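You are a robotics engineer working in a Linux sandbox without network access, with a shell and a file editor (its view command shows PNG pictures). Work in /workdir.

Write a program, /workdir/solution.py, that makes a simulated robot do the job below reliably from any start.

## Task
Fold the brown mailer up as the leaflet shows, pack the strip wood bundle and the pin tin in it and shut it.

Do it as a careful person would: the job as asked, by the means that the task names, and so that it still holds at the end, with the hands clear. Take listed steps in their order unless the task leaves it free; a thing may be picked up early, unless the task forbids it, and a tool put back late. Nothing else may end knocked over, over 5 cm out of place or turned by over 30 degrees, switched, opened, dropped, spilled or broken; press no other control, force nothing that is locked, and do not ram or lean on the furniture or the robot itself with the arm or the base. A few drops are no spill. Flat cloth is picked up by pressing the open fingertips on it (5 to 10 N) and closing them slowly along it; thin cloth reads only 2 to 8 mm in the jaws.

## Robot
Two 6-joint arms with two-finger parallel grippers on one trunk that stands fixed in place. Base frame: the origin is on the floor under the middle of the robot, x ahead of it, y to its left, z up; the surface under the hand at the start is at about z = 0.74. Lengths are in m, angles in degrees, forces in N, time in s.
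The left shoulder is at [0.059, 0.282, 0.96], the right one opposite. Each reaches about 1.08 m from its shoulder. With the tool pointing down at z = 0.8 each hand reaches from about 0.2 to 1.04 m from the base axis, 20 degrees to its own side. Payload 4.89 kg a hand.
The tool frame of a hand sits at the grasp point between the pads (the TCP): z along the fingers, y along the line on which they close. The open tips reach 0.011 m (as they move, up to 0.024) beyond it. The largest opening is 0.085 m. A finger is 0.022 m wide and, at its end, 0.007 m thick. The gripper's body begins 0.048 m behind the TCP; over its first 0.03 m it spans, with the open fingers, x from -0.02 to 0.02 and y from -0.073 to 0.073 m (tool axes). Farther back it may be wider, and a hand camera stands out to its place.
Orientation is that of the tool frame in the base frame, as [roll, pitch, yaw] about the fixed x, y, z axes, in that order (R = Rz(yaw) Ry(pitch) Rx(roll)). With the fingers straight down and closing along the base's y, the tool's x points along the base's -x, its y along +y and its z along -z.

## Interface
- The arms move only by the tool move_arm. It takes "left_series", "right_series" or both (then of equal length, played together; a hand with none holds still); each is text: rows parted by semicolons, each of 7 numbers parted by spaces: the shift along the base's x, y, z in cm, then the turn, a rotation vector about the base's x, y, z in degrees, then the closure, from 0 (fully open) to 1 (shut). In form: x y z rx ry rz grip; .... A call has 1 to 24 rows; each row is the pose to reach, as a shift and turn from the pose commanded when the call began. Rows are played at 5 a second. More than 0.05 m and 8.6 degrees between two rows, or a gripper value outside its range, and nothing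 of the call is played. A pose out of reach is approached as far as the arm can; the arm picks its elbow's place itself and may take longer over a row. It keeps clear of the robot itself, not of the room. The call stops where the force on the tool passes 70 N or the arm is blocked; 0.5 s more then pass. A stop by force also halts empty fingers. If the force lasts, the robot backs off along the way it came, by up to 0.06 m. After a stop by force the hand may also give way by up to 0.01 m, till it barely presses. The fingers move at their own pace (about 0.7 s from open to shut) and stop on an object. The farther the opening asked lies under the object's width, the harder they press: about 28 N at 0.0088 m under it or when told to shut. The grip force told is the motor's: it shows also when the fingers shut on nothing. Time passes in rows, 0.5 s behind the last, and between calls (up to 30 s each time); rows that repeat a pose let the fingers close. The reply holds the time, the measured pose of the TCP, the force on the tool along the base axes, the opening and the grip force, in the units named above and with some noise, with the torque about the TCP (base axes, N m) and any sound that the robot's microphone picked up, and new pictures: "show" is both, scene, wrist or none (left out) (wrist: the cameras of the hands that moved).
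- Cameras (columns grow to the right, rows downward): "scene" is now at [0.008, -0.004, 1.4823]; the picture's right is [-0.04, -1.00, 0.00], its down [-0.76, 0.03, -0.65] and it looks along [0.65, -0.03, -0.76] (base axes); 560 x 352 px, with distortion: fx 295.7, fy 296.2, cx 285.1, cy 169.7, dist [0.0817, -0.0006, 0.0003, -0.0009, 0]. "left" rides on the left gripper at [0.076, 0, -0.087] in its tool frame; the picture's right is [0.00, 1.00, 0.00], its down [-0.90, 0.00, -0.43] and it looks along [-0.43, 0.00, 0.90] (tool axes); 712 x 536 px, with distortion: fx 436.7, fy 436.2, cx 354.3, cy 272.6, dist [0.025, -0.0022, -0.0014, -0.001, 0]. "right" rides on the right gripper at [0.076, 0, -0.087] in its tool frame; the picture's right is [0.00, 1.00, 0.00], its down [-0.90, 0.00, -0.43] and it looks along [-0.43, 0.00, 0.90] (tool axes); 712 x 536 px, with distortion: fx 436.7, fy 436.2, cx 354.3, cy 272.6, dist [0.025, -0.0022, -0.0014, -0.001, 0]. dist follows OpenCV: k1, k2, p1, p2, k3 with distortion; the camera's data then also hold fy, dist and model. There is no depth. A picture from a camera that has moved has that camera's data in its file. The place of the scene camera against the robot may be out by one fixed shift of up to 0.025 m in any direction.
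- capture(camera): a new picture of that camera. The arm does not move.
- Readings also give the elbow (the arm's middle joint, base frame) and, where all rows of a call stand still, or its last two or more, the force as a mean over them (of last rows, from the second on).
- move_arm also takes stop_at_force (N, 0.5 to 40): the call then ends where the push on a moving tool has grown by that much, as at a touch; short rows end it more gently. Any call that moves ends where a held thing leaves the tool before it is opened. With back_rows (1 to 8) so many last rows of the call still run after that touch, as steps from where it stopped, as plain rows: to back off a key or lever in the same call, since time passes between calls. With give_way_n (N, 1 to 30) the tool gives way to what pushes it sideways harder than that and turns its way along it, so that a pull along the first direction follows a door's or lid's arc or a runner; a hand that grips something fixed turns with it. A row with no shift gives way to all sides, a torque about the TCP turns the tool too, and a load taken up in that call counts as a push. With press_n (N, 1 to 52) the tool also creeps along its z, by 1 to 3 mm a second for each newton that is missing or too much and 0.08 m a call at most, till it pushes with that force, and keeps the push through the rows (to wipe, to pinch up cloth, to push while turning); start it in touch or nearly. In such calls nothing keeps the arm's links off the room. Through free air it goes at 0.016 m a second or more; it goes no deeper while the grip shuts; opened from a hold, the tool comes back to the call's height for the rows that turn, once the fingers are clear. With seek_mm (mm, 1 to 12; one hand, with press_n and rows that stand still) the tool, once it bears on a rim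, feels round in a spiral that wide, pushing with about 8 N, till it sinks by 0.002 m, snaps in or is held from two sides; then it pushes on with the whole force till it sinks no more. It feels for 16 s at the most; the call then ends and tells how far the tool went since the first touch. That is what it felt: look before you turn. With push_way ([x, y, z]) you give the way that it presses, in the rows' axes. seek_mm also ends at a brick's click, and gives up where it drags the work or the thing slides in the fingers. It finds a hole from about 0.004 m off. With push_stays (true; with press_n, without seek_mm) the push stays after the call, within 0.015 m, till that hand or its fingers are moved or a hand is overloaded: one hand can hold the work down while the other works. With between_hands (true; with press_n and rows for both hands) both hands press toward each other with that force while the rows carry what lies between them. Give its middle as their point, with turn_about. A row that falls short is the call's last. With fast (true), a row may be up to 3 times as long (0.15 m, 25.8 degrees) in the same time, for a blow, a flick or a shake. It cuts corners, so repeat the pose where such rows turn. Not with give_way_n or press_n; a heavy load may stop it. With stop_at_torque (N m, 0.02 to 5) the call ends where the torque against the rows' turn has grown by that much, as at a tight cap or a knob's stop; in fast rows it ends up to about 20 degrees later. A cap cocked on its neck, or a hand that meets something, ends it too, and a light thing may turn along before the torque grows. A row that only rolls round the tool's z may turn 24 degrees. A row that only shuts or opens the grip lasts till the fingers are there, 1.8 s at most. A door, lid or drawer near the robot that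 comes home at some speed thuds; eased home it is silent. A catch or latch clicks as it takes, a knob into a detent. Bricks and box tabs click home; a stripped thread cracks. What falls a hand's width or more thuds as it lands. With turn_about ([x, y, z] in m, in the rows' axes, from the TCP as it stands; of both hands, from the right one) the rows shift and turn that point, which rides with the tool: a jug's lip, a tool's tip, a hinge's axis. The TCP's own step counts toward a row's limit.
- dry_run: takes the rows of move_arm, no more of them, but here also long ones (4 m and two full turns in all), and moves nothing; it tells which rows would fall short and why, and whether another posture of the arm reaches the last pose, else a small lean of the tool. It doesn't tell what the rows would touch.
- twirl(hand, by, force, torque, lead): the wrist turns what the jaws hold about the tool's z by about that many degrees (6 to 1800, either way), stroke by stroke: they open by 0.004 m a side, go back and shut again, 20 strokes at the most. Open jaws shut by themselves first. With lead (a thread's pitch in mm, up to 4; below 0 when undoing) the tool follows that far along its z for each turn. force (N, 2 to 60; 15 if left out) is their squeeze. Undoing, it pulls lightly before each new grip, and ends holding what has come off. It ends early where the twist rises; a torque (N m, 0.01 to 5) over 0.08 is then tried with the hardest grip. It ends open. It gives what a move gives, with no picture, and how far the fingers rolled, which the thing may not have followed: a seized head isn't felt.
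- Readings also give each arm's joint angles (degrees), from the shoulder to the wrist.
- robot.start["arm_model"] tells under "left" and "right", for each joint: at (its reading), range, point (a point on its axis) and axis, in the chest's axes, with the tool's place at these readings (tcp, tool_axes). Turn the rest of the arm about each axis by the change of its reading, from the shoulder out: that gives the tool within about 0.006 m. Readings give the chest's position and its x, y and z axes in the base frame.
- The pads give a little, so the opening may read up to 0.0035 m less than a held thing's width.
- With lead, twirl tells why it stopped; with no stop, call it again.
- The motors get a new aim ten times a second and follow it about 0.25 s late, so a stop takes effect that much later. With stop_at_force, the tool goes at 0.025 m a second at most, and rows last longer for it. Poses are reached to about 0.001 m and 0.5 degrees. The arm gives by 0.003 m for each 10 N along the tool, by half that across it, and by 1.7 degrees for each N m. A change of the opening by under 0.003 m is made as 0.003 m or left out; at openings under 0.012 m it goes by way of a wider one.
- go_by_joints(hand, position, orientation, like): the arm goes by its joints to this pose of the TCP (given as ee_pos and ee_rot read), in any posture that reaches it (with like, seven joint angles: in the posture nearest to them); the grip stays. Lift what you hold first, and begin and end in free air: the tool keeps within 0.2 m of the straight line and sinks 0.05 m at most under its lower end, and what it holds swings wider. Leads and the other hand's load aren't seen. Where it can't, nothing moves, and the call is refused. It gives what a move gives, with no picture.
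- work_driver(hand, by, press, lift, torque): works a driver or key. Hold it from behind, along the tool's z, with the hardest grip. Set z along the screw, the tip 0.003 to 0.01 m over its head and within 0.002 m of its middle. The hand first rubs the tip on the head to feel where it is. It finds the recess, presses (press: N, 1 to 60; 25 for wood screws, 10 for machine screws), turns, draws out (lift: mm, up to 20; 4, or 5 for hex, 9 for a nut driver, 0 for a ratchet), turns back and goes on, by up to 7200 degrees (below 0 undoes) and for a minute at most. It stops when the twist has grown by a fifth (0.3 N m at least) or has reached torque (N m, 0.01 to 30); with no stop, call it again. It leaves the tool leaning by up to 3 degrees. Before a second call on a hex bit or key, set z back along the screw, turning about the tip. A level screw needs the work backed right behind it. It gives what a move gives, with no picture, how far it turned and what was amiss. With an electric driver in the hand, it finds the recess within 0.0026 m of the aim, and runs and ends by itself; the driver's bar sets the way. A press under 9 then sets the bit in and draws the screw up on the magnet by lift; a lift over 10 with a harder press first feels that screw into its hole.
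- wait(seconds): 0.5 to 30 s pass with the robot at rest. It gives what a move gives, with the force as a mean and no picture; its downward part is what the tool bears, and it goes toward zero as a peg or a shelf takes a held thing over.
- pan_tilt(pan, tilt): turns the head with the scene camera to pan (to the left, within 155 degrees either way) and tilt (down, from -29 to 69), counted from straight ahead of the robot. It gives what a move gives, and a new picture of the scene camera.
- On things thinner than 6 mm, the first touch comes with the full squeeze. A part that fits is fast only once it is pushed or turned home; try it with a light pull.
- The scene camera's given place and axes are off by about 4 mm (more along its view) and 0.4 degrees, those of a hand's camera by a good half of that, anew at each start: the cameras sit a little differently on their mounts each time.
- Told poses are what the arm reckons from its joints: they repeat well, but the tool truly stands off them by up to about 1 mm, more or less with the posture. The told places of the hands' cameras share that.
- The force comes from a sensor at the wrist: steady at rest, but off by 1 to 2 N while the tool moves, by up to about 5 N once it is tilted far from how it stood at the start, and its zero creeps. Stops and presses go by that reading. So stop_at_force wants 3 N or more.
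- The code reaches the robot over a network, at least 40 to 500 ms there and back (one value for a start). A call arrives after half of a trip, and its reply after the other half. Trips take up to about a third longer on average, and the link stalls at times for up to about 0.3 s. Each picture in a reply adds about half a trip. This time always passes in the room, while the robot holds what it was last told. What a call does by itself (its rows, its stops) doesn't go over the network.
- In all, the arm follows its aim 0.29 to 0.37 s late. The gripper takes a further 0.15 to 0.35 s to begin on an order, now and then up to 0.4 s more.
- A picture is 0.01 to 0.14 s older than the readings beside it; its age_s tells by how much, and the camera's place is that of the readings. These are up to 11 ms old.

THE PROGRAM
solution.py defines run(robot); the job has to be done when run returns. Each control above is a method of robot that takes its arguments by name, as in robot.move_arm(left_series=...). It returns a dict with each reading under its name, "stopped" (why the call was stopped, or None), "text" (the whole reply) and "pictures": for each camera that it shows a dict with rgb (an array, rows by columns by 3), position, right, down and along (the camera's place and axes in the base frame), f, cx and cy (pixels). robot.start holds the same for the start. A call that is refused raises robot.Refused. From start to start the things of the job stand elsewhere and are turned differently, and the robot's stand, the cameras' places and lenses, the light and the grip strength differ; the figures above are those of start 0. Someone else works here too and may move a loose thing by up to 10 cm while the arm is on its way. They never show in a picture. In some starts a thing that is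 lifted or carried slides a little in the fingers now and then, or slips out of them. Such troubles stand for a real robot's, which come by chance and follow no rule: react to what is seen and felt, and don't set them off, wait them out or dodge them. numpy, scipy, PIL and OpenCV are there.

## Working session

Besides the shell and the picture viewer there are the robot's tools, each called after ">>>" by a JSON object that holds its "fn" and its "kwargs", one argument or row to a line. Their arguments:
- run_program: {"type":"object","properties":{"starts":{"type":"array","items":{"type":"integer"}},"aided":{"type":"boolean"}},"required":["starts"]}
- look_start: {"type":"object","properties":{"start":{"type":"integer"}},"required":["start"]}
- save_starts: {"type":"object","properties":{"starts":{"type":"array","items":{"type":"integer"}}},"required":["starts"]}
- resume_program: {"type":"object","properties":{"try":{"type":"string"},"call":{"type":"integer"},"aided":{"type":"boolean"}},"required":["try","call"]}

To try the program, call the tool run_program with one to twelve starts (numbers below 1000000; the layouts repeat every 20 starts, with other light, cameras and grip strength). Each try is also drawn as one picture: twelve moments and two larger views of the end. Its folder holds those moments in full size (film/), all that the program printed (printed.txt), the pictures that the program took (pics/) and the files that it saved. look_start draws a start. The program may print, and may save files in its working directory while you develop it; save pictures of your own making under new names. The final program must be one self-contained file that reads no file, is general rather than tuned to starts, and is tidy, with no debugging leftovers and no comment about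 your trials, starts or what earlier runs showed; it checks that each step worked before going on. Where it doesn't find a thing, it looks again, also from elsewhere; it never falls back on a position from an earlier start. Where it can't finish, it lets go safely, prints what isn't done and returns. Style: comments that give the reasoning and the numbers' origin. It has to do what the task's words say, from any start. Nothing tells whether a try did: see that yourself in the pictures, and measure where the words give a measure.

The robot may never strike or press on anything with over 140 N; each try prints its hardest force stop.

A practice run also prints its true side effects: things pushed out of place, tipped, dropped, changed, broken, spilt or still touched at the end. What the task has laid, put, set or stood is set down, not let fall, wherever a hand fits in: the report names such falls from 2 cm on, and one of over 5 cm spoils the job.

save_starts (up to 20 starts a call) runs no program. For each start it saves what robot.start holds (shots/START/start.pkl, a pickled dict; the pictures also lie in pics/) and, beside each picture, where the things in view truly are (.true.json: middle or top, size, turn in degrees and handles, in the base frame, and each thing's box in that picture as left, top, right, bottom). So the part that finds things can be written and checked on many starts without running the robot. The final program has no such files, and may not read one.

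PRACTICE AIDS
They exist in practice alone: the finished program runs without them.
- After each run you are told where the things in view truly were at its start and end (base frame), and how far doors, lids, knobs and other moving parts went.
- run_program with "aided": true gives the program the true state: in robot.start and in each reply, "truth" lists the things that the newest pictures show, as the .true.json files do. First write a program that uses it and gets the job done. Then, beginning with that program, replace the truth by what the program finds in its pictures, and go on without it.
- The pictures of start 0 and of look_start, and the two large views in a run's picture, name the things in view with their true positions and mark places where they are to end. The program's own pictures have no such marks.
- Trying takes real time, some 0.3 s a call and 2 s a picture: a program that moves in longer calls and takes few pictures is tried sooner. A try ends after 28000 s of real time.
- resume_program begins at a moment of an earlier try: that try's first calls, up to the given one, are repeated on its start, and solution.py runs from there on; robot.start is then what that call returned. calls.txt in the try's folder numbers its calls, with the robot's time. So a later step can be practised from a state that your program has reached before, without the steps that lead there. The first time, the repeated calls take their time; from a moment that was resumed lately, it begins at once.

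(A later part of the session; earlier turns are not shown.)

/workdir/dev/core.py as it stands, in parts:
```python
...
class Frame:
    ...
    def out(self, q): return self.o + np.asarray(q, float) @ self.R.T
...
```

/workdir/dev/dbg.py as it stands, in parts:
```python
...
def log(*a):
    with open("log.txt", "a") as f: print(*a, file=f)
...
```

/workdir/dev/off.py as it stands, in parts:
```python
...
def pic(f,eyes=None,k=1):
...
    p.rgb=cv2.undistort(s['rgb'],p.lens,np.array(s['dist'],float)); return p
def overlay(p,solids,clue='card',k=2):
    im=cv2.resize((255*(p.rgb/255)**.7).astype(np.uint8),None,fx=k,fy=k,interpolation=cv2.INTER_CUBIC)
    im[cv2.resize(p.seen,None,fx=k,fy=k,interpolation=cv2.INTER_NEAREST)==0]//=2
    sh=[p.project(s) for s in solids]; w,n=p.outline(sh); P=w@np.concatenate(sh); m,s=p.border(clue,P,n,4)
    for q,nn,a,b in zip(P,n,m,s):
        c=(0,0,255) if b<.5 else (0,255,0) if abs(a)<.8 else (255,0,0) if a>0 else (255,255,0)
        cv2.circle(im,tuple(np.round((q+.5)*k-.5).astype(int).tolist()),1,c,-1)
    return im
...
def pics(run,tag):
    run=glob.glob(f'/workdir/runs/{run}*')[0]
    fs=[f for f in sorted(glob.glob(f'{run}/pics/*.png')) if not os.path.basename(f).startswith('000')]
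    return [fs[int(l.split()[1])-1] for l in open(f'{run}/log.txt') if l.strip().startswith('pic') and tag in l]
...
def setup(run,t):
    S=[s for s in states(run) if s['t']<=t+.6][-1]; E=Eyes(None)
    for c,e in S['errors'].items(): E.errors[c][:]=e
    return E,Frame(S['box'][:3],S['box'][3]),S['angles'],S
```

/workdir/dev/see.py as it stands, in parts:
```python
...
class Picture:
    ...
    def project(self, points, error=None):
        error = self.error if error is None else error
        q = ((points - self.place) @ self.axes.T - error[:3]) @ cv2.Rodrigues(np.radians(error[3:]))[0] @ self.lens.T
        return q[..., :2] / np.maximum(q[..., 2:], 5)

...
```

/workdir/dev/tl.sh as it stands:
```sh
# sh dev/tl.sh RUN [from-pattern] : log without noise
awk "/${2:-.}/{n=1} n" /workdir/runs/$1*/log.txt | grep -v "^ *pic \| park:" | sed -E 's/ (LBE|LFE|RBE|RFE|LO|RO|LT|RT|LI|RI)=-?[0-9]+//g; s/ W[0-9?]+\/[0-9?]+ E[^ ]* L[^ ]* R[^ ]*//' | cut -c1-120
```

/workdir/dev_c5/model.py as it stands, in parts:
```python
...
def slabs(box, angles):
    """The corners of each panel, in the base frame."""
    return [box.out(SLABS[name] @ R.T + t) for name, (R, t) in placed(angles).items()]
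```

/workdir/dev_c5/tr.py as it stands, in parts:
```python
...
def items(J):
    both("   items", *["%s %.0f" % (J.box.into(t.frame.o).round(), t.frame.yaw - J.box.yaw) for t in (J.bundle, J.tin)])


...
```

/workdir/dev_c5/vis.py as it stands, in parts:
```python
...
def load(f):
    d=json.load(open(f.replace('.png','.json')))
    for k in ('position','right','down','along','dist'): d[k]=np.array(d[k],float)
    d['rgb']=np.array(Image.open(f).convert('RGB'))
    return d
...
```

```bash
cd /workdir && cat dev/pack.py dev/main.py dev/dbg.py dev/off.py
```

```text
# ---------------------------------------------------------------- packing
class Packer(Folder):
    def hand_for(self, thing):
        return HANDS[int(thing.frame.o[1] < self.box.o[1])]

    def take(self, h, thing, camera):
        A = self.arms

        def at(z, opening):
            along = thing.frame.R[:, 0] * np.sign(np.dot(thing.frame.R[:, 0], camera)) if thing.length > thing.width else camera
            return BASE.pose(thing.frame.o + z * Z, tool(along), opening, (0, 0, reach(thing.width)))

        for _ in range(3):
            self.travel(h, at(75, 85))
            before, found = thing.frame, thing.find(self.eyes.capture(h, 3), slabs(self.box, self.angles))
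            if found is None:
                raise Moved("the %s was moved" % thing.name)
            thing.frame = found
            if np.linalg.norm(found.o - before.o) < 20:
                break
        wide = min(thing.width + 32, 85)
        A.go(h, [at(50, wide), at(26, wide)], free=True)
        if A.go(h, [at(thing.grip, wide)], step=5, stop_at_force=6):
            raise Moved("the fingers landed on something")
        A.go(h, [at(thing.grip, thing.width - 10)] * 2)
        if abs(A.gap(h) - thing.width + 1) > 4:
            raise Moved("the %s isn't in the fingers" % thing.name)

    def carry(self, h, thing, places, camera, floor):
        """Carries the thing's underside along the places and sets it down on the level `floor`."""
        A = self.arms
        at = (0, 0, reach(thing.width) + thing.grip)
        path = [BASE.pose(p, tool(camera) if i and camera is not None else A.aim[h][1], A.opening[h], at) for i, p in enumerate(places)]
        A.carrying = True
        A.go(h, path, step=35)
        A.touch(h, -Z, A.point(h, at)[2] - floor + 1.5, 10)
        if A.gap(h) < thing.width - 4.5:
            raise Mishap("the %s slipped" % thing.name)
        A.carrying = False
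        A.go(h, [A.here(h, thing.width + 5)] * 2)

    def set_aside(self, thing):
        h = self.hand_for(thing)
        s, desk = side_of(h), Frame(self.station().o, SQUARE)
        goal = desk.out((s * (300 + thing.length / 2), np.clip(desk.into(thing.frame.o)[1], 0, 120), 0))
        self.take(h, thing, unit(desk.R @ vec(s, -1, 0)))
        self.carry(h, thing, [thing.frame.o + 12 * Z, goal + 12 * Z], None, TABLE)
        self.park(h)
        self.search(thing)

    def pack(self, thing, v, floor):
        h, B = self.hand_for(thing), self.box
        camera = B.R @ (side_of(h) * U if thing.length > thing.width else -V)
        self.take(h, thing, camera)
        beside = vec(side_of(h) * (120 + thing.length / 2), -28, 0)
        way = [B.into(thing.frame.o) + 14 * Z, beside + 14 * Z, beside + 88 * Z, beside + 88 * Z, 88 * Z, 88 * Z, 40 * Z, vec(0, v, 26)]
        self.carry(h, thing, B.out(way), camera, TABLE + floor)
        thing.packed = True

    def push_back(self, h):
        A, B = self.arms, self.box

        def at(v, z):
            return B.pose(vec(0, v, z), tool(-V, V, 12), 40)

        self.travel(h, at(-30, 100))
        self.watch(other(h))
        A.go(h, [at(-30, 55), at(-36, 30)], free=True)
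        A.go(h, [at(-36, 9)], step=5, stop_at_force=5)
        A.go(h, [at(1, 9), at(1, 9), at(-12, 9)], step=6)
        self.pushed = True


# ---------------------------------------------------------------- the job
class Job(Packer):
    pushed = False

    def station(self):
        x, y, _ = self.box.o
        return Frame((np.clip(x, 480 if self.angles["back"] > 62 else 0, 610), np.clip(y, -120, 120), TABLE), SQUARE)

    def far_hand(self): return "left" if self.box.yaw < SQUARE else "right"
    def near_hand(self): return "right" if self.box.o[1] < 0 else "left"

    def is_locked(self, h):
        if min(self.angles[h + " outer"] - 84, self.angles[h + " top"] + self.angles[h + " inner"] - 160) > 0:
            self.locked.update(side_parts(h))
        return h + " outer" in self.locked

    def is_clear(self, thing):
        return thing.packed or all(map(self.is_locked, HANDS)) or all(
            np.linalg.norm(thing.frame.o - frame.o) - thing.length / 2 > 280 for frame in (self.box, self.station()))

    def is_square(self):
        return (self.angles["front"] < 62 or self.angles["flap"] > 20
                or abs(self.box.yaw - SQUARE) < 6 and np.linalg.norm(self.box.o - self.station().o) < 15)

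    def hold_for_roll(self, h):
        if self.is_locked(h):
            self.hold_inside(h, 35)
        else:
            self.hold_ears(h)

    def together(self, h, hold, work):
        hold(other(h))
        work(h)
        self.park(h)

    def steps(self):
        """(what, is it done, do it), in the leaflet's order."""
        def past(least, *names):
            return lambda: min(self.angles[name] for name in names) > least

        def held(hand, hold, work):
            return lambda: self.together(hand() if callable(hand) else hand, hold, work)

        def ears(h):
            return "fold the %s ears in" % h, past(60, h + " front ear", h + " back ear"), held(h, self.hold_inside, self.ears)

        def lift(h):
            return "lift the %s side wall" % h, past(20, h + " outer"), held(h, self.hold_inside, self.lift_side)

        def roll(h):
            return "lock the %s side wall" % h, lambda: self.is_locked(h), held(h, self.hold_for_roll, self.roll_side)

        def wing(h):
            return "fold the %s wing" % h, past(60, h + " wing"), held(h, lambda o: self.hold_inside(o, 35), self.wing)

        return [("fold the front wall up", past(62, "front"), held(self.far_hand, self.hold_for_front, self.front_wall)),
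                ("lift the back wall", past(30, "back"), held(self.near_hand, self.hold_for_back, self.lift_back)),
                ("fold the back wall up", past(66, "back"), held(self.near_hand, self.hold_for_back, self.back_wall)),
                *[step(h) for step in (ears, lift, roll, wing) for h in HANDS],
                ("pack the strip wood bundle", lambda: self.bundle.packed, lambda: self.pack(self.bundle, -1.5, 14)),
                ("push the bundle to the back wall", lambda: self.pushed, lambda: self.push_back(self.near_hand())),
                ("pack the pin tin", lambda: self.tin.packed, lambda: self.pack(self.tin, -17, 2 * HALF)),
                ("fold the tuck flap", past(40, "flap"), held(self.near_hand, self.hold_front, self.flap)),
                ("lead the wings inside", past(30, "lid"), lambda: self.wings_in(self.near_hand())),
                ("shut the lid", past(85, "lid"), held(self.near_hand, self.hold_side, self.tuck))]

    def make_room(self):
        for thing in (self.bundle, self.tin):
            self.achieve("set the %s aside" % thing.name, lambda: self.is_clear(thing), lambda: self.set_aside(thing))
        self.achieve("set the mailer square", self.is_square, lambda: self.square(other(self.far_hand()), self.station()))

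    def let_go(self):
        """After a mishap: sets down what is carried, opens what is pinched and draws the hands back, the holding one last."""
        A = self.arms
        carrying, A.carrying = A.carrying, False
        for h in sorted(HANDS, key=lambda h: h == self.holder):
            try:
                if A.gap(h) > A.opening[h] + 1.5:
                    if carrying:
                        A.touch(h, -Z, A.point(h)[2] - TABLE, 4)
                    A.go(h, [A.here(h, min(A.gap(h) + 12, 85))] * 2)
                if A.point(h)[2] < self.headroom():
                    A.go(h, [backed(A.here(h), 50)], step=10)
                self.park(h)
            except Mishap as why:
                print("The %s hand couldn't draw back: %s" % (h, why))

    def find_things(self):
        for thing in (self.bundle, self.tin):
            if not thing.packed:
                self.search(thing)

    def achieve(self, what, done, do, prepare=lambda: None):
        for _ in range(4):
            if done():
                return
            prepare()
            try:
                do()
                self.look()
            except (Mishap, self.robot.Refused) as why:
                print("Trying to %s: %s" % (what, why))
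                self.let_go()
                self.look()
                self.find_things()
        if not done():
            raise Mishap("four tries weren't enough to " + what)


def run(robot):
    job = Job(robot)
    steps = job.steps()
    try:
        job.survey()
        job.find_things()
        while steps:
            job.achieve(*steps[0], job.make_room)
            steps.pop(0)
        print("The mailer is folded, packed and shut.")
    except (Mishap, robot.Refused) as why:
        if job.box:
            job.let_go()
        print("Stopped: %s. Not done: %s." % (why, ", ".join(step[0] for step in steps)))


# ================================================================ DEV ONLY
import json, sys, time
def log(*a):
    with open("log.txt", "a") as f: print(*a, file=f)
def both(*a):
    print(*a); log(*a)
def truth(r):
    t = r.get("truth", [])
    t = t.get("things", []) if isinstance(t, dict) else t
    return {x["name"].replace("brown mailer ", "").replace(" wall", "").replace("lid wing", "wing").replace("tuck ", ""): x for x in t}
def brief(n): return "".join(w[0] for w in n.split()).upper() if n not in ("lid", "flap") else n
JOB = [None]
_play = Arms.play
def play(A, plans, free, options):
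    stopped = _play(A, plans, free, options)
    f = sys._getframe(1)
    while f.f_code.co_name in ("move", "go", "touch", "press", "travel"): f = f.f_back
    B = JOB[0].box or BASE
    T = truth(A.last)
    for h in plans:
        log("%5.0f %s:%d%s" % (A.last["time_s"], f.f_code.co_name, f.f_lineno, " T" if "stop_at_force" in options else " P" if "press_n" in options else ""), h[0],
            "%.1f %.1f %.1f" % tuple(B.into(A.point(h))), "F %.0f %.0f %.0f" % tuple(A.force(h) @ B.R), "g%.1f" % A.gap(h), "|" if stopped else "",
            " ".join("%s=%.0f" % (brief(n), t["now"]) for n, t in sorted(T.items()) if "now" in t and abs(t["now"]) > 0.6))
    if stopped and "as was asked" not in stopped: (log if "left the tool" in stopped and not A.carrying else both)("  STOP", f.f_code.co_name, stopped[:85])
    for l in A.last["text"].split("\n"):
        k = l.split(":")[0]
        if not k.startswith(("left", "right", "time_s", "chest", "head", "stopped", "pictures", "truth", "stops so")) and l.strip(): log("  TXT", l[:140])
        elif "short" in l: both("  TXT", l[:150])
    return stopped
Arms.play = play
def state(B, a):
    f = lambda *ns: "/".join("%.0f" % (a[n] + 1e-9) if n in a else "?" for n in ns).replace("-0", "0")
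    return "%.0f,%.0f,%.0f W%s E%s L%s R%s G%s LF%s" % (*B.o[:2], B.yaw, f("front", "back"), f("left front ear", "left back ear", "right front ear", "right back ear"),
        f("left outer", "left top", "left inner"), f("right outer", "right top", "right inner"), f("left wing", "right wing"), f("lid", "flap"))
KNOWN = {}
NPIC = [0]
_capture = Eyes.capture
def capture(E, camera, shrink=1):
    r = E.robot.capture(camera=camera); KNOWN.update(truth(r)); NPIC[0] += 1
    log("      pic", NPIC[0], camera, sys._getframe(1).f_code.co_name)
    return Picture(camera, r["pictures"][camera], E.errors[camera], shrink)
Eyes.capture = capture
_refine, MATCH = refine, []
def refine(*a):
    r = _refine(*a); MATCH.append(r[2]); return r
def save(J):
    fr = lambda F: F and [*F.o, F.yaw]
    with open("states.json", "a") as f:
        print(json.dumps(dict(t=J.arms.last["time_s"], pic=NPIC[0], box=fr(J.box), angles=J.angles, locked=list(J.locked), pushed=J.pushed, errors={c: list(e) for c, e in J.eyes.errors.items()},
            things=[(fr(t.frame), bool(t.packed)) for t in (J.bundle, J.tin)])), file=f)
def wrap(name):
    inner = getattr(Job, name)
    def outer(J, *a):
        KNOWN.clear(); del MATCH[:]; t = time.process_time()
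        try: inner(J, *a)
        finally:
            if name == "search":
                th = a[0]; T = KNOWN.get(th.name)
                log("     ", th.name[:9], th.frame and "%s %.0f" % (J.box.into(th.frame.o)[:2].round(), th.frame.yaw - J.box.yaw), "err %s" % (th.frame.o - 1000 * vec(*T["centre"]))[:2].round() if T and th.frame else "")
            else:
                (both if VERBOSE or len(MATCH) > 1 else log)("%4.0f %s" % (J.arms.last["time_s"], "%.2f" % MATCH[-1] if MATCH else ""), state(J.box, J.angles), "(%d fits, %.0fs)" % (len(MATCH), time.process_time() - t) if len(MATCH) > 1 else "")
                m = KNOWN.get("brown mailer")
                if m: log("     true", state(Frame(1000 * vec(*m["centre"]), m["yaw"]), {n: t["now"] for n, t in KNOWN.items() if "now" in t}),
                          *["%s %s" % (n[:3], J.box.into(1000 * vec(*KNOWN[n]["centre"])).round()) for n in (J.bundle.name, J.tin.name) if n in KNOWN])
            save(J)
    setattr(Job, name, outer)
for _n in ("look", "survey", "search"): wrap(_n)
_init = Job.__init__
def init(J, robot): _init(J, robot); JOB[0] = J
Job.__init__ = init
_achieve = Job.achieve
def achieve(J, what, done, do, *a):
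    def do2():
        log("=====", what)
        if what == UNTIL: raise SystemExit("until " + what)
        do()
    _achieve(J, what, done, do2, *a)
Job.achieve = achieve
_print = print
def print(*a, **k):
    _print(*a, **k)
    if "file" not in k and a and str(a[0]).startswith(("Trying", "Stopped", "The ")): log(*a)
def restore(J):
    S = min(RESUME, key=lambda s: abs(s['t'] - J.robot.start['time_s'])); fr = lambda f: f and Frame(f[:3], f[3])
    J.box, J.angles, J.locked, J.pushed = fr(S["box"]), S["angles"], set(S["locked"]), S["pushed"]
    for c, e in S["errors"].items(): J.eyes.errors[c][:] = e
    for t, (f, p) in zip((J.bundle, J.tin), S["things"]): t.frame, t.packed = fr(f), p
    J.look()
_survey = Job.survey
Job.survey = lambda J: restore(J) if J.robot.start["time_s"] > 1 else _survey(J)
_correct = Job.correct
Job.correct = lambda J, s: (log("   correct", (s / 0.6).round(1)), _correct(J, s))
# offline helpers for perception
import json, glob, time, sys, re, os, pickle
from PIL import Image
for f in ('core','model','see'): exec(open(f'/workdir/dev/{f}.py').read())
def shot(f):
    d=json.load(open(f.replace('.png','.json'))); d['rgb']=np.array(Image.open(f).convert('RGB')); return d
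def pic(f,eyes=None,k=1):
    c=f[:-4].split('_')[-1]; s=shot(f); p=Picture(c,s,eyes.errors[c] if eyes else np.zeros(6),k)
    p.rgb=cv2.undistort(s['rgb'],p.lens,np.array(s['dist'],float)); return p
def overlay(p,solids,clue='card',k=2):
    im=cv2.resize((255*(p.rgb/255)**.7).astype(np.uint8),None,fx=k,fy=k,interpolation=cv2.INTER_CUBIC)
    im[cv2.resize(p.seen,None,fx=k,fy=k,interpolation=cv2.INTER_NEAREST)==0]//=2
    sh=[p.project(s) for s in solids]; w,n=p.outline(sh); P=w@np.concatenate(sh); m,s=p.border(clue,P,n,4)
    for q,nn,a,b in zip(P,n,m,s):
        c=(0,0,255) if b<.5 else (0,255,0) if abs(a)<.8 else (255,0,0) if a>0 else (255,255,0)
        cv2.circle(im,tuple(np.round((q+.5)*k-.5).astype(int).tolist()),1,c,-1)
    return im
def true_box(i):
    m=[t for t in json.load(open(f'/workdir/shots/{i}/pics/000_scene.true.json'))['things'] if t['name']=='brown mailer'][0]
    return Frame([1000*m['centre'][0],1000*m['centre'][1],740],m['yaw'])
FLAT={n:0. for n in HINGES}
def bundle(): return Thing("strip wood bundle", "stuff", [(65, 18), (-65, 18), (-65, -18), (65, -18)], 17, 6)
def tin(): return Thing("pin tin", "blue", [(25 * cos(a), 25 * sin(a)) for a in range(0, 360, 30)], 18, 2.5)
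def pics(run,tag):
    run=glob.glob(f'/workdir/runs/{run}*')[0]
    fs=[f for f in sorted(glob.glob(f'{run}/pics/*.png')) if not os.path.basename(f).startswith('000')]
    return [fs[int(l.split()[1])-1] for l in open(f'{run}/log.txt') if l.strip().startswith('pic') and tag in l]
def states(run): return [json.loads(l) for l in open(glob.glob(f'/workdir/runs/{run}*')[0]+'/states.json')]
def setup(run,t):
    S=[s for s in states(run) if s['t']<=t+.6][-1]; E=Eyes(None)
    for c,e in S['errors'].items(): E.errors[c][:]=e
    return E,Frame(S['box'][:3],S['box'][3]),S['angles'],S
```

```bash
cd /workdir && sh dev/tl.sh 047 "shut the lid" | head -70; ls runs/047_start18 runs/047_start18/pics | tail -50
```

```text
===== shut the lid
  619 hold:610 l -101.6 0.0 104.8 F 1 0 1 g60.5  B=91 flap=49 F=91 LW=88 lid=41 RW=88
  620 hold:613 l -101.1 0.1 70.1 F 0 -0 1 g60.5  B=91 flap=49 F=91 LW=88 lid=41 RW=88
  622 hold:614 T l -101.3 0.1 63.1 F -0 -0 1 g60.5 | B=91 flap=49 F=91 LW=88 lid=41 RW=88
  624 hold:616 P l -100.8 1.2 62.0 F 0 -5 34 g62.7  B=91 flap=49 F=91 LW=88 lid=41 RW=88
  627 tuck:909 r 8.0 -19.4 137.4 F 1 1 -1 g55.2  B=91 flap=49 F=91 LW=88 lid=40 RW=88
  629 tuck:910 r 7.7 -28.0 115.8 F 2 0 1 g55.7  B=91 flap=51 F=91 LW=88 lid=48 RW=88
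  632 tuck:912 r 7.7 -24.6 107.5 F 0 -3 2 g45.5  B=89 flap=79 F=91 LW=88 lid=53 RW=88
  634 tuck:912 r 7.8 -17.2 104.0 F -1 -6 4 g31.9  B=87 flap=111 F=91 LW=88 lid=54 RW=88
  637 tuck:913 r 8.0 -26.0 83.7 F -2 -7 5 g31.9  B=88 flap=112 F=91 LW=89 lid=69 RW=88
  638 tuck:914 r 7.3 -38.9 85.0 F -0 -1 0 g54.8  B=89 flap=103 F=90 LW=89 lid=69 RW=88
  640 tuck:915 r 7.5 -41.6 66.5 F 1 -2 4 g49.3  B=91 flap=93 F=90 LW=89 lid=87 RW=89
  643 tuck:916 P r 7.6 -39.8 59.8 F 1 2 12 g48.0  B=91 flap=88 F=89 LW=89 lid=92 RW=89
  646 tuck:917 r 7.9 -37.0 92.5 F -1 -1 0 g57.2  B=91 flap=88 F=89 LW=89 lid=92 RW=89
  STOP park stopped in row 3 (left hand): the held thing left the tool; the commanded pose is now
 651 0.97 595,-64,-89 G86/87 LF83/92 
     true 595,-64,-88 G89/89 LF92/88 str [-1. 30. 12.] pin [ -0. -17.  12.]
===== shut the lid
  654 hold:610 l -101.5 -0.0 104.3 F 0 -0 0 g60.5  B=91 flap=88 F=89 LW=89 lid=92 RW=89
  656 hold:613 l -101.8 -0.1 69.7 F 0 -0 1 g60.5  B=91 flap=88 F=89 LW=89 lid=92 RW=89
  658 hold:614 T l -101.7 0.2 63.0 F 1 0 2 g60.5 | B=91 flap=88 F=89 LW=89 lid=92 RW=89
  660 hold:616 P l -100.6 0.6 61.9 F 0 -4 34 g62.5  B=91 flap=88 F=89 LW=89 lid=92 RW=89
  663 tuck:909 r 7.6 -34.7 68.5 F -2 -6 6 g44.0  B=91 flap=88 F=90 LW=89 lid=92 RW=89
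  665 tuck:910 r 8.0 -21.5 105.2 F -0 -1 -0 g43.6  B=91 flap=88 F=90 LW=89 lid=92 RW=89
  667 tuck:912 r 7.9 -23.5 106.5 F -0 -0 0 g46.9  B=91 flap=88 F=90 LW=89 lid=92 RW=89
  670 tuck:912 r 7.3 -15.8 102.2 F -1 -1 2 g31.7  B=91 flap=88 F=90 LW=89 lid=92 RW=89
  672 tuck:913 r 8.1 -24.7 81.7 F -2 -3 2 g31.7  B=91 flap=88 F=90 LW=89 lid=92 RW=89
  674 tuck:914 r 7.9 -39.0 85.0 F -1 -1 0 g54.3  B=91 flap=88 F=90 LW=89 lid=92 RW=89
  676 tuck:915 r 7.5 -41.9 65.0 F 0 -0 0 g47.5  B=91 flap=88 F=90 LW=89 lid=92 RW=89
  679 tuck:916 P r 7.6 -38.7 59.3 F 1 2 11 g48.8  B=91 flap=88 F=89 LW=89 lid=92 RW=89
  682 tuck:917 r 8.0 -37.4 92.6 F -1 -1 0 g58.3  B=91 flap=88 F=89 LW=89 lid=92 RW=89
 686 0.98 598,-64,-89 G86/87 LF83/92 
     true 597,-64,-88 G89/89 LF92/88 str [-1. 29. 12.] pin [ -0. -18.  12.]
===== shut the lid
  690 hold:610 l -101.2 0.3 101.6 F 0 -0 1 g60.5  B=91 flap=88 F=89 LW=89 lid=92 RW=89
  691 hold:613 l -101.0 0.0 69.3 F 0 0 1 g60.5  B=91 flap=88 F=89 LW=89 lid=92 RW=89
  692 hold:614 T l -101.4 0.2 63.3 F 0 -0 1 g60.5 | B=91 flap=88 F=89 LW=89 lid=92 RW=89
  694 hold:616 P l -100.2 1.0 61.9 F 0 -4 34 g62.5  B=91 flap=88 F=89 LW=89 lid=92 RW=89
  697 tuck:909 r 7.8 -34.7 69.1 F -3 -4 5 g43.1  B=91 flap=88 F=90 LW=89 lid=92 RW=89
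  699 tuck:910 r 8.2 -22.1 104.9 F -1 -1 0 g43.1  B=91 flap=88 F=90 LW=89 lid=92 RW=89
  702 tuck:912 r 8.2 -23.4 106.1 F -1 -0 -0 g46.0  B=91 flap=88 F=90 LW=89 lid=92 RW=89
  704 tuck:912 r 8.0 -15.4 101.8 F -2 -2 2 g32.3  B=91 flap=88 F=90 LW=89 lid=92 RW=89
  706 tuck:913 r 7.9 -24.5 81.2 F -2 -2 3 g32.3  B=91 flap=88 F=90 LW=89 lid=92 RW=89
  708 tuck:914 r 7.9 -38.8 84.5 F -1 -1 1 g54.3  B=91 flap=88 F=90 LW=89 lid=92 RW=89
  710 tuck:915 r 7.8 -40.7 65.0 F 0 0 1 g47.3  B=91 flap=88 F=90 LW=89 lid=92 RW=89
  713 tuck:916 P r 7.7 -39.2 59.5 F 1 2 11 g48.0  B=91 flap=88 F=89 LW=89 lid=92 RW=89
  715 tuck:917 r 8.2 -37.0 91.9 F -1 -1 1 g57.6  B=91 flap=88 F=89 LW=89 lid=92 RW=89
 720 0.98 599,-64,-88 G86/86 LF83/92 
     true 599,-64,-88 G89/89 LF92/88 str [-1. 29. 12.] pin [ -0. -18.  12.]
===== shut the lid
  723 hold:610 l -101.7 0.1 101.7 F 1 -0 1 g60.5  B=91 flap=88 F=89 LW=89 lid=92 RW=89
  724 hold:613 l -101.4 0.1 68.7 F 0 0 1 g60.5  B=91 flap=88 F=89 LW=89 lid=92 RW=89
  726 hold:614 T l -101.5 0.2 63.1 F -0 -0 2 g60.5 | B=91 flap=88 F=89 LW=89 lid=92 RW=89
  728 hold:616 P l -100.7 1.2 61.9 F 0 -4 33 g62.5  B=91 flap=88 F=89 LW=89 lid=92 RW=89
  731 tuck:909 r 7.8 -34.7 67.8 F -2 -5 5 g43.6  B=91 flap=88 F=89 LW=89 lid=92 RW=89
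  733 tuck:910 r 8.3 -22.5 104.6 F -1 -1 0 g43.1  B=91 flap=88 F=89 LW=89 lid=92 RW=89
  735 tuck:912 r 8.1 -23.6 106.9 F -1 -0 -0 g46.4  B=91 flap=88 F=89 LW=89 lid=92 RW=89
  737 tuck:912 r 8.1 -15.7 101.8 F -2 -1 1 g34.3  B=91 flap=88 F=89 LW=89 lid=92 RW=89
  740 tuck:913 r 8.4 -24.2 81.4 F -3 -2 3 g34.3  B=91 flap=88 F=89 LW=89 lid=92 RW=89
  741 tuck:914 r 7.6 -38.7 85.1 F -1 -1 1 g54.3  B=91 flap=88 F=89 LW=89 lid=92 RW=89
  744 tuck:915 r 8.3 -41.4 65.0 F -0 -0 1 g47.3  B=91 flap=88 F=89 LW=89 lid=92 RW=89
  746 tuck:916 P r 8.4 -39.0 59.5 F 1 2 12 g48.4  B=91 flap=88 F=89 LW=89 lid=92 RW=89
  749 tuck:917 r 7.8 -36.8 92.7 F -1 -1 0 g58.3  B=91 flap=88 F=89 LW=89 lid=92 RW=89
 754 0.98 601,-63,-88 G85/86 LF83/92 
     true 601,-64,-87 G89/89 LF92/88 str [-0. 29. 12.] pin [ -0. -18.  12.]
Stopped: four tries weren't enough to shut the lid. Not done: shut the lid.
297_left.json
297_left.png
298_right.json
298_right.png
300_left.json
300_left.png
306_left.json
306_left.png
307_right.json
307_right.png
309_right.json
309_right.png
318_left.json
318_left.png
319_right.json
319_right.png
321_right.json
321_right.png
334_left.json
334_left.png
335_right.json
335_right.png
345_left.json
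345_left.png
346_right.json
346_right.png
349_right.json
349_right.png
365_left.json
365_left.png
366_right.json
366_right.png
369_right.json
369_right.png
384_left.json
384_left.png
385_right.json
385_right.png
388_right.json
388_right.png
403_left.json
403_left.png
404_right.json
404_right.png
406_right.json
406_right.png
422_left.json
422_left.png
423_right.json
423_right.png
```

```bash
cd /workdir && python3 - <<'P'
exec(open('dev/off.py').read())
E,B,a,S=setup('047',651)
print({k:round(v) for k,v in a.items()})
ims=[]
for f in ('365_left','366_right'):
    p=pic(f'runs/047_start18/pics/{f}.png',E)
    im=overlay(p,slabs(B,a),k=2)
    c=p.project(B.out((0,0,30))).astype(int)*2
    ims.append(im[max(c[1]-260,0):c[1]+260,max(c[0]-300,0):c[0]+300])
Image.fromarray(np.hstack(ims)).save('tmp/a.png')
P
```

```text
{'front': 90, 'back': 90, 'lid': 83, 'flap': 92, 'left outer': 90, 'left top': 90, 'left inner': 90, 'left front ear': 90, 'left back ear': 90, 'left wing': 86, 'right outer': 90, 'right top': 90, 'right inner': 90, 'right front ear': 90, 'right back ear': 90, 'right wing': 87}
```

View /workdir/tmp/a.png

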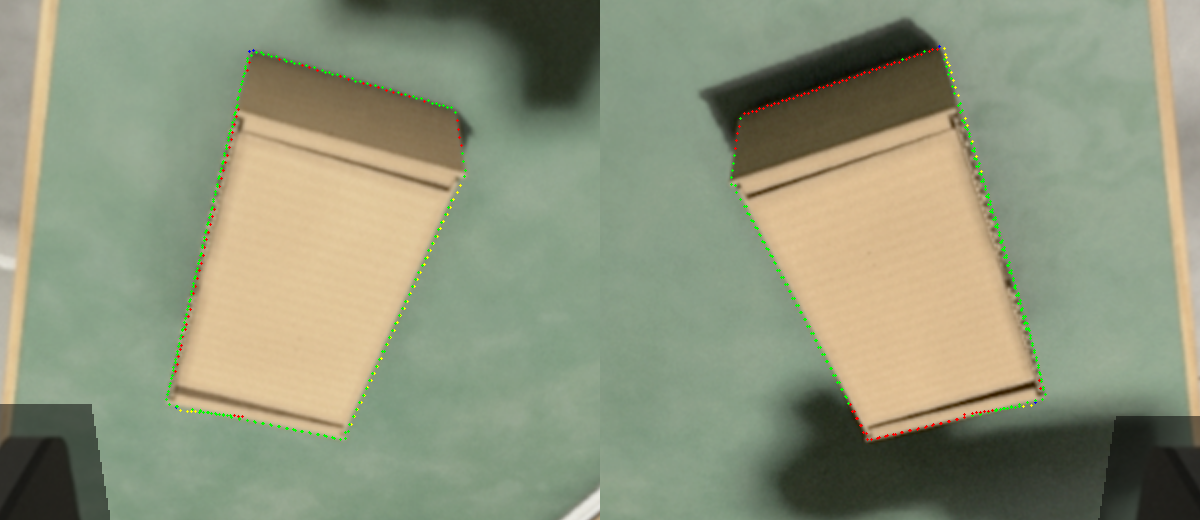

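```bash
cd /workdir && python3 - <<'P'
exec(open('dev/off.py').read())
fs=pics('047','both_views')
print([os.path.basename(f) for f in fs])
E,B,a,S=setup('047',560)
rows=[]
for i in (2,4,6):
    ims=[]
    for f in fs[i:i+2]:
        p=pic(f,E)
        c=p.project(B.out((0,0,30))).astype(int)
        im=p.rgb[max(c[1]-110,0):c[1]+110,max(c[0]-100,0):c[0]+100]
        ims.append(cv2.resize(im,None,fx=2,fy=2,interpolation=cv2.INTER_CUBIC))
    rows.append(np.vstack(ims))
Image.fromarray(np.hstack(rows)).save('tmp/a.png')
P
```

```text
['284_left.png', '285_right.png', '297_left.png', '298_right.png', '306_left.png', '307_right.png', '318_left.png', '319_right.png', '334_left.png', '335_right.png', '345_left.png', '346_right.png', '365_left.png', '366_right.png', '384_left.png', '385_right.png', '403_left.png', '404_right.png', '422_left.png', '423_right.png']
```

View /workdir/tmp/a.png

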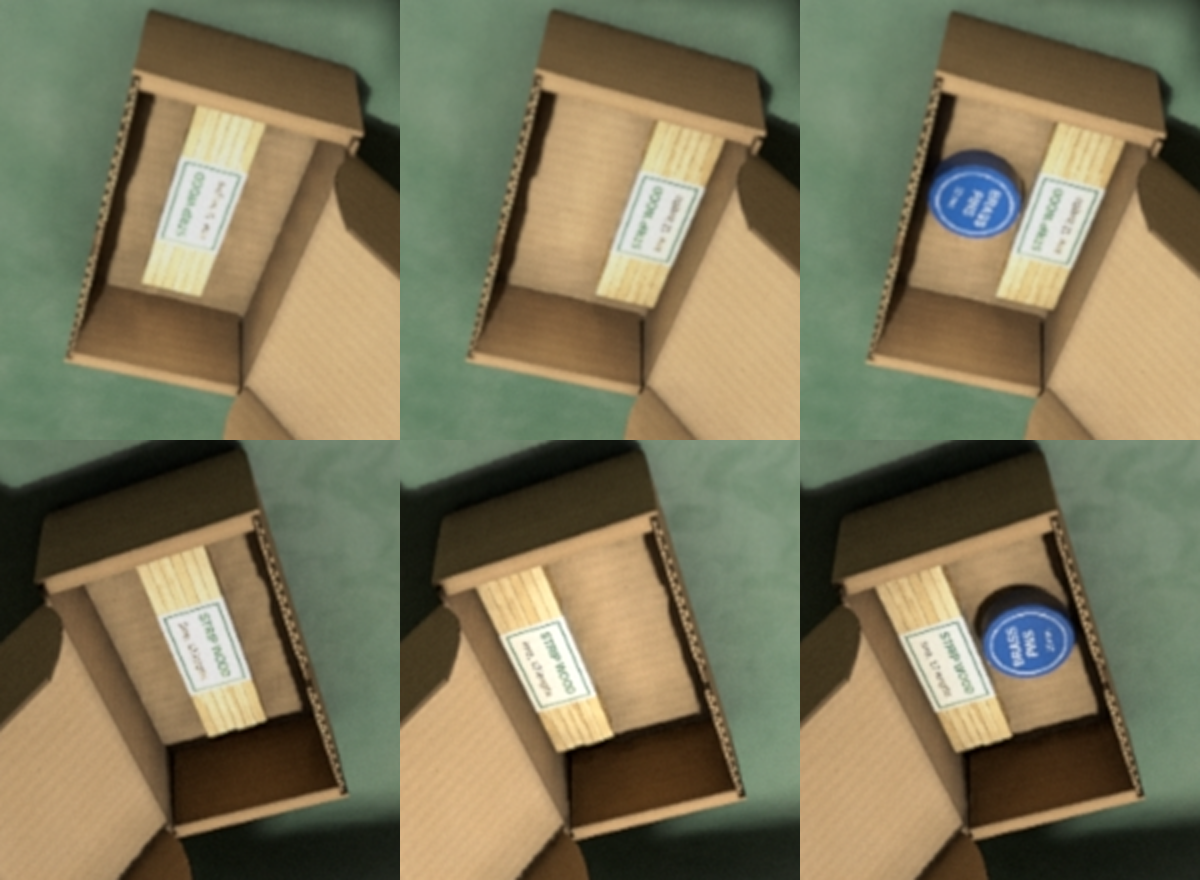

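```bash
cd /workdir && python3 - <<'P'
import json
d=json.load(open('shots/0/pics/000_scene.true.json'))
print(d.keys())
for t in d['things']:
    if 'mailer ' not in t['name'] or 'inside' in t['name']: print(t)
for k in d:
    if k!='things': print(k,d[k])
P
ls runs/047_start18; ls runs/047_start18/film; cat runs/047_start18/printed.txt | tail -5
```

```text
dict_keys(['time_s', 'things'])
{'name': 'brown mailer', 'centre': [0.615, 0.001, 0.741], 'size': [0.191, 0.103, 0.003], 'yaw': -133.0, 'tilt': 0, 'foot_top_z': [0.74, 0.743], 'box': [240, 146, 305, 194]}
{'name': 'strip wood bundle', 'centre': [0.711, 0.258, 0.749], 'size': [0.13, 0.036, 0.017], 'yaw': 72.0, 'tilt': 0, 'foot_top_z': [0.74, 0.757], 'box': [174, 139, 216, 157]}
{'name': 'brown mailer inside', 'top': [0.618, -0.002, 0.743], 'size': [0.147, 0.076], 'yaw': -133.0}
{'name': 'pin tin', 'centre': [0.652, -0.357, 0.749], 'size': [0.05, 0.05, 0.018], 'yaw': -101.0, 'tilt': 0, 'foot_top_z': [0.74, 0.758], 'box': [373, 148, 390, 162]}
time_s 0.0
calls.txt
film
film.png
log.txt
pics
printed.txt
solution.py
states.json
00_496s.png
01_501s.png
02_501s.png
03_528s.png
04_556s.png
05_588s.png
06_588s.png
07_619s.png
08_654s.png
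09_690s.png
10_726s.png
11_754s.png
Stopped: four tries weren't enough to shut the lid. Not done: shut the lid.
```

View /workdir/start0/pics/000_scene.png

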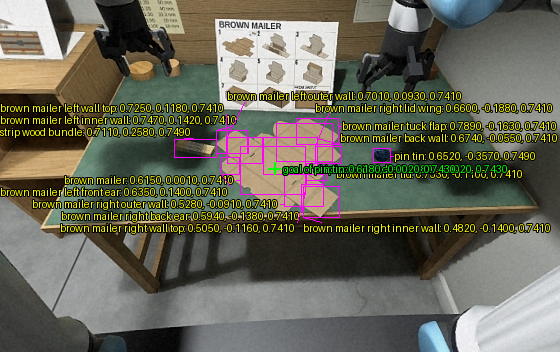

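```bash
cd /workdir && python3 - <<'P'
exec(open('dev/off.py').read())
fs=pics('047','both_views')
E,B,a,S=setup('047',560)
rows=[]
for i in (2,4,6):
    ims=[]
    for f in fs[i:i+2]:
        p=pic(f,E)
        c=p.project(B.out((0,0,30))).astype(int)
        im=np.dstack([p.maps['card'],np.clip(p.light,-1,1),p.maps['blue']])
        im=((im+1)*127).astype(np.uint8)[max(c[1]-110,0):c[1]+110,max(c[0]-100,0):c[0]+100]
        ims.append(cv2.resize(im,None,fx=1.5,fy=1.5,interpolation=cv2.INTER_NEAREST))
    rows.append(np.vstack(ims))
Image.fromarray(np.hstack(rows)).save('tmp/a.png')
p=pic(fs[6],E)
rgb=p.rgb.astype(float)
coarse = cv2.blur(rgb, (9, 9))[::4, ::4]
green = np.log(coarse + 100) @ (-0.7, 1, -0.3)
table = np.log(np.median(coarse[green > np.percentile(green, 85)], axis=0) + 6)
for name,q in dict(label=(8,40,20),wood=(45,30,20),floor=(55,-20,3),tin=(15,-25,21),wall=(88,0,30),dark=(0,-48,30)).items():
    x,y=p.project(B.out(q)).astype(int); r,g,b=np.log(rgb[y-1:y+2,x-1:x+2].mean((0,1))+6)-table
    print(name,'r-b %.2f r-g %.2f g %.2f'%(r-b,r-g,g))
P
```

```text
label r-b 0.06 r-g 0.22 g 0.52
wood r-b 0.39 r-g 0.30 g 0.45
floor r-b 0.47 r-g 0.39 g 0.18
tin r-b -0.81 r-g -0.19 g -0.09
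wall r-b 0.67 r-g 0.48 g -0.26
dark r-b 0.43 r-g 0.36 g -0.30
```

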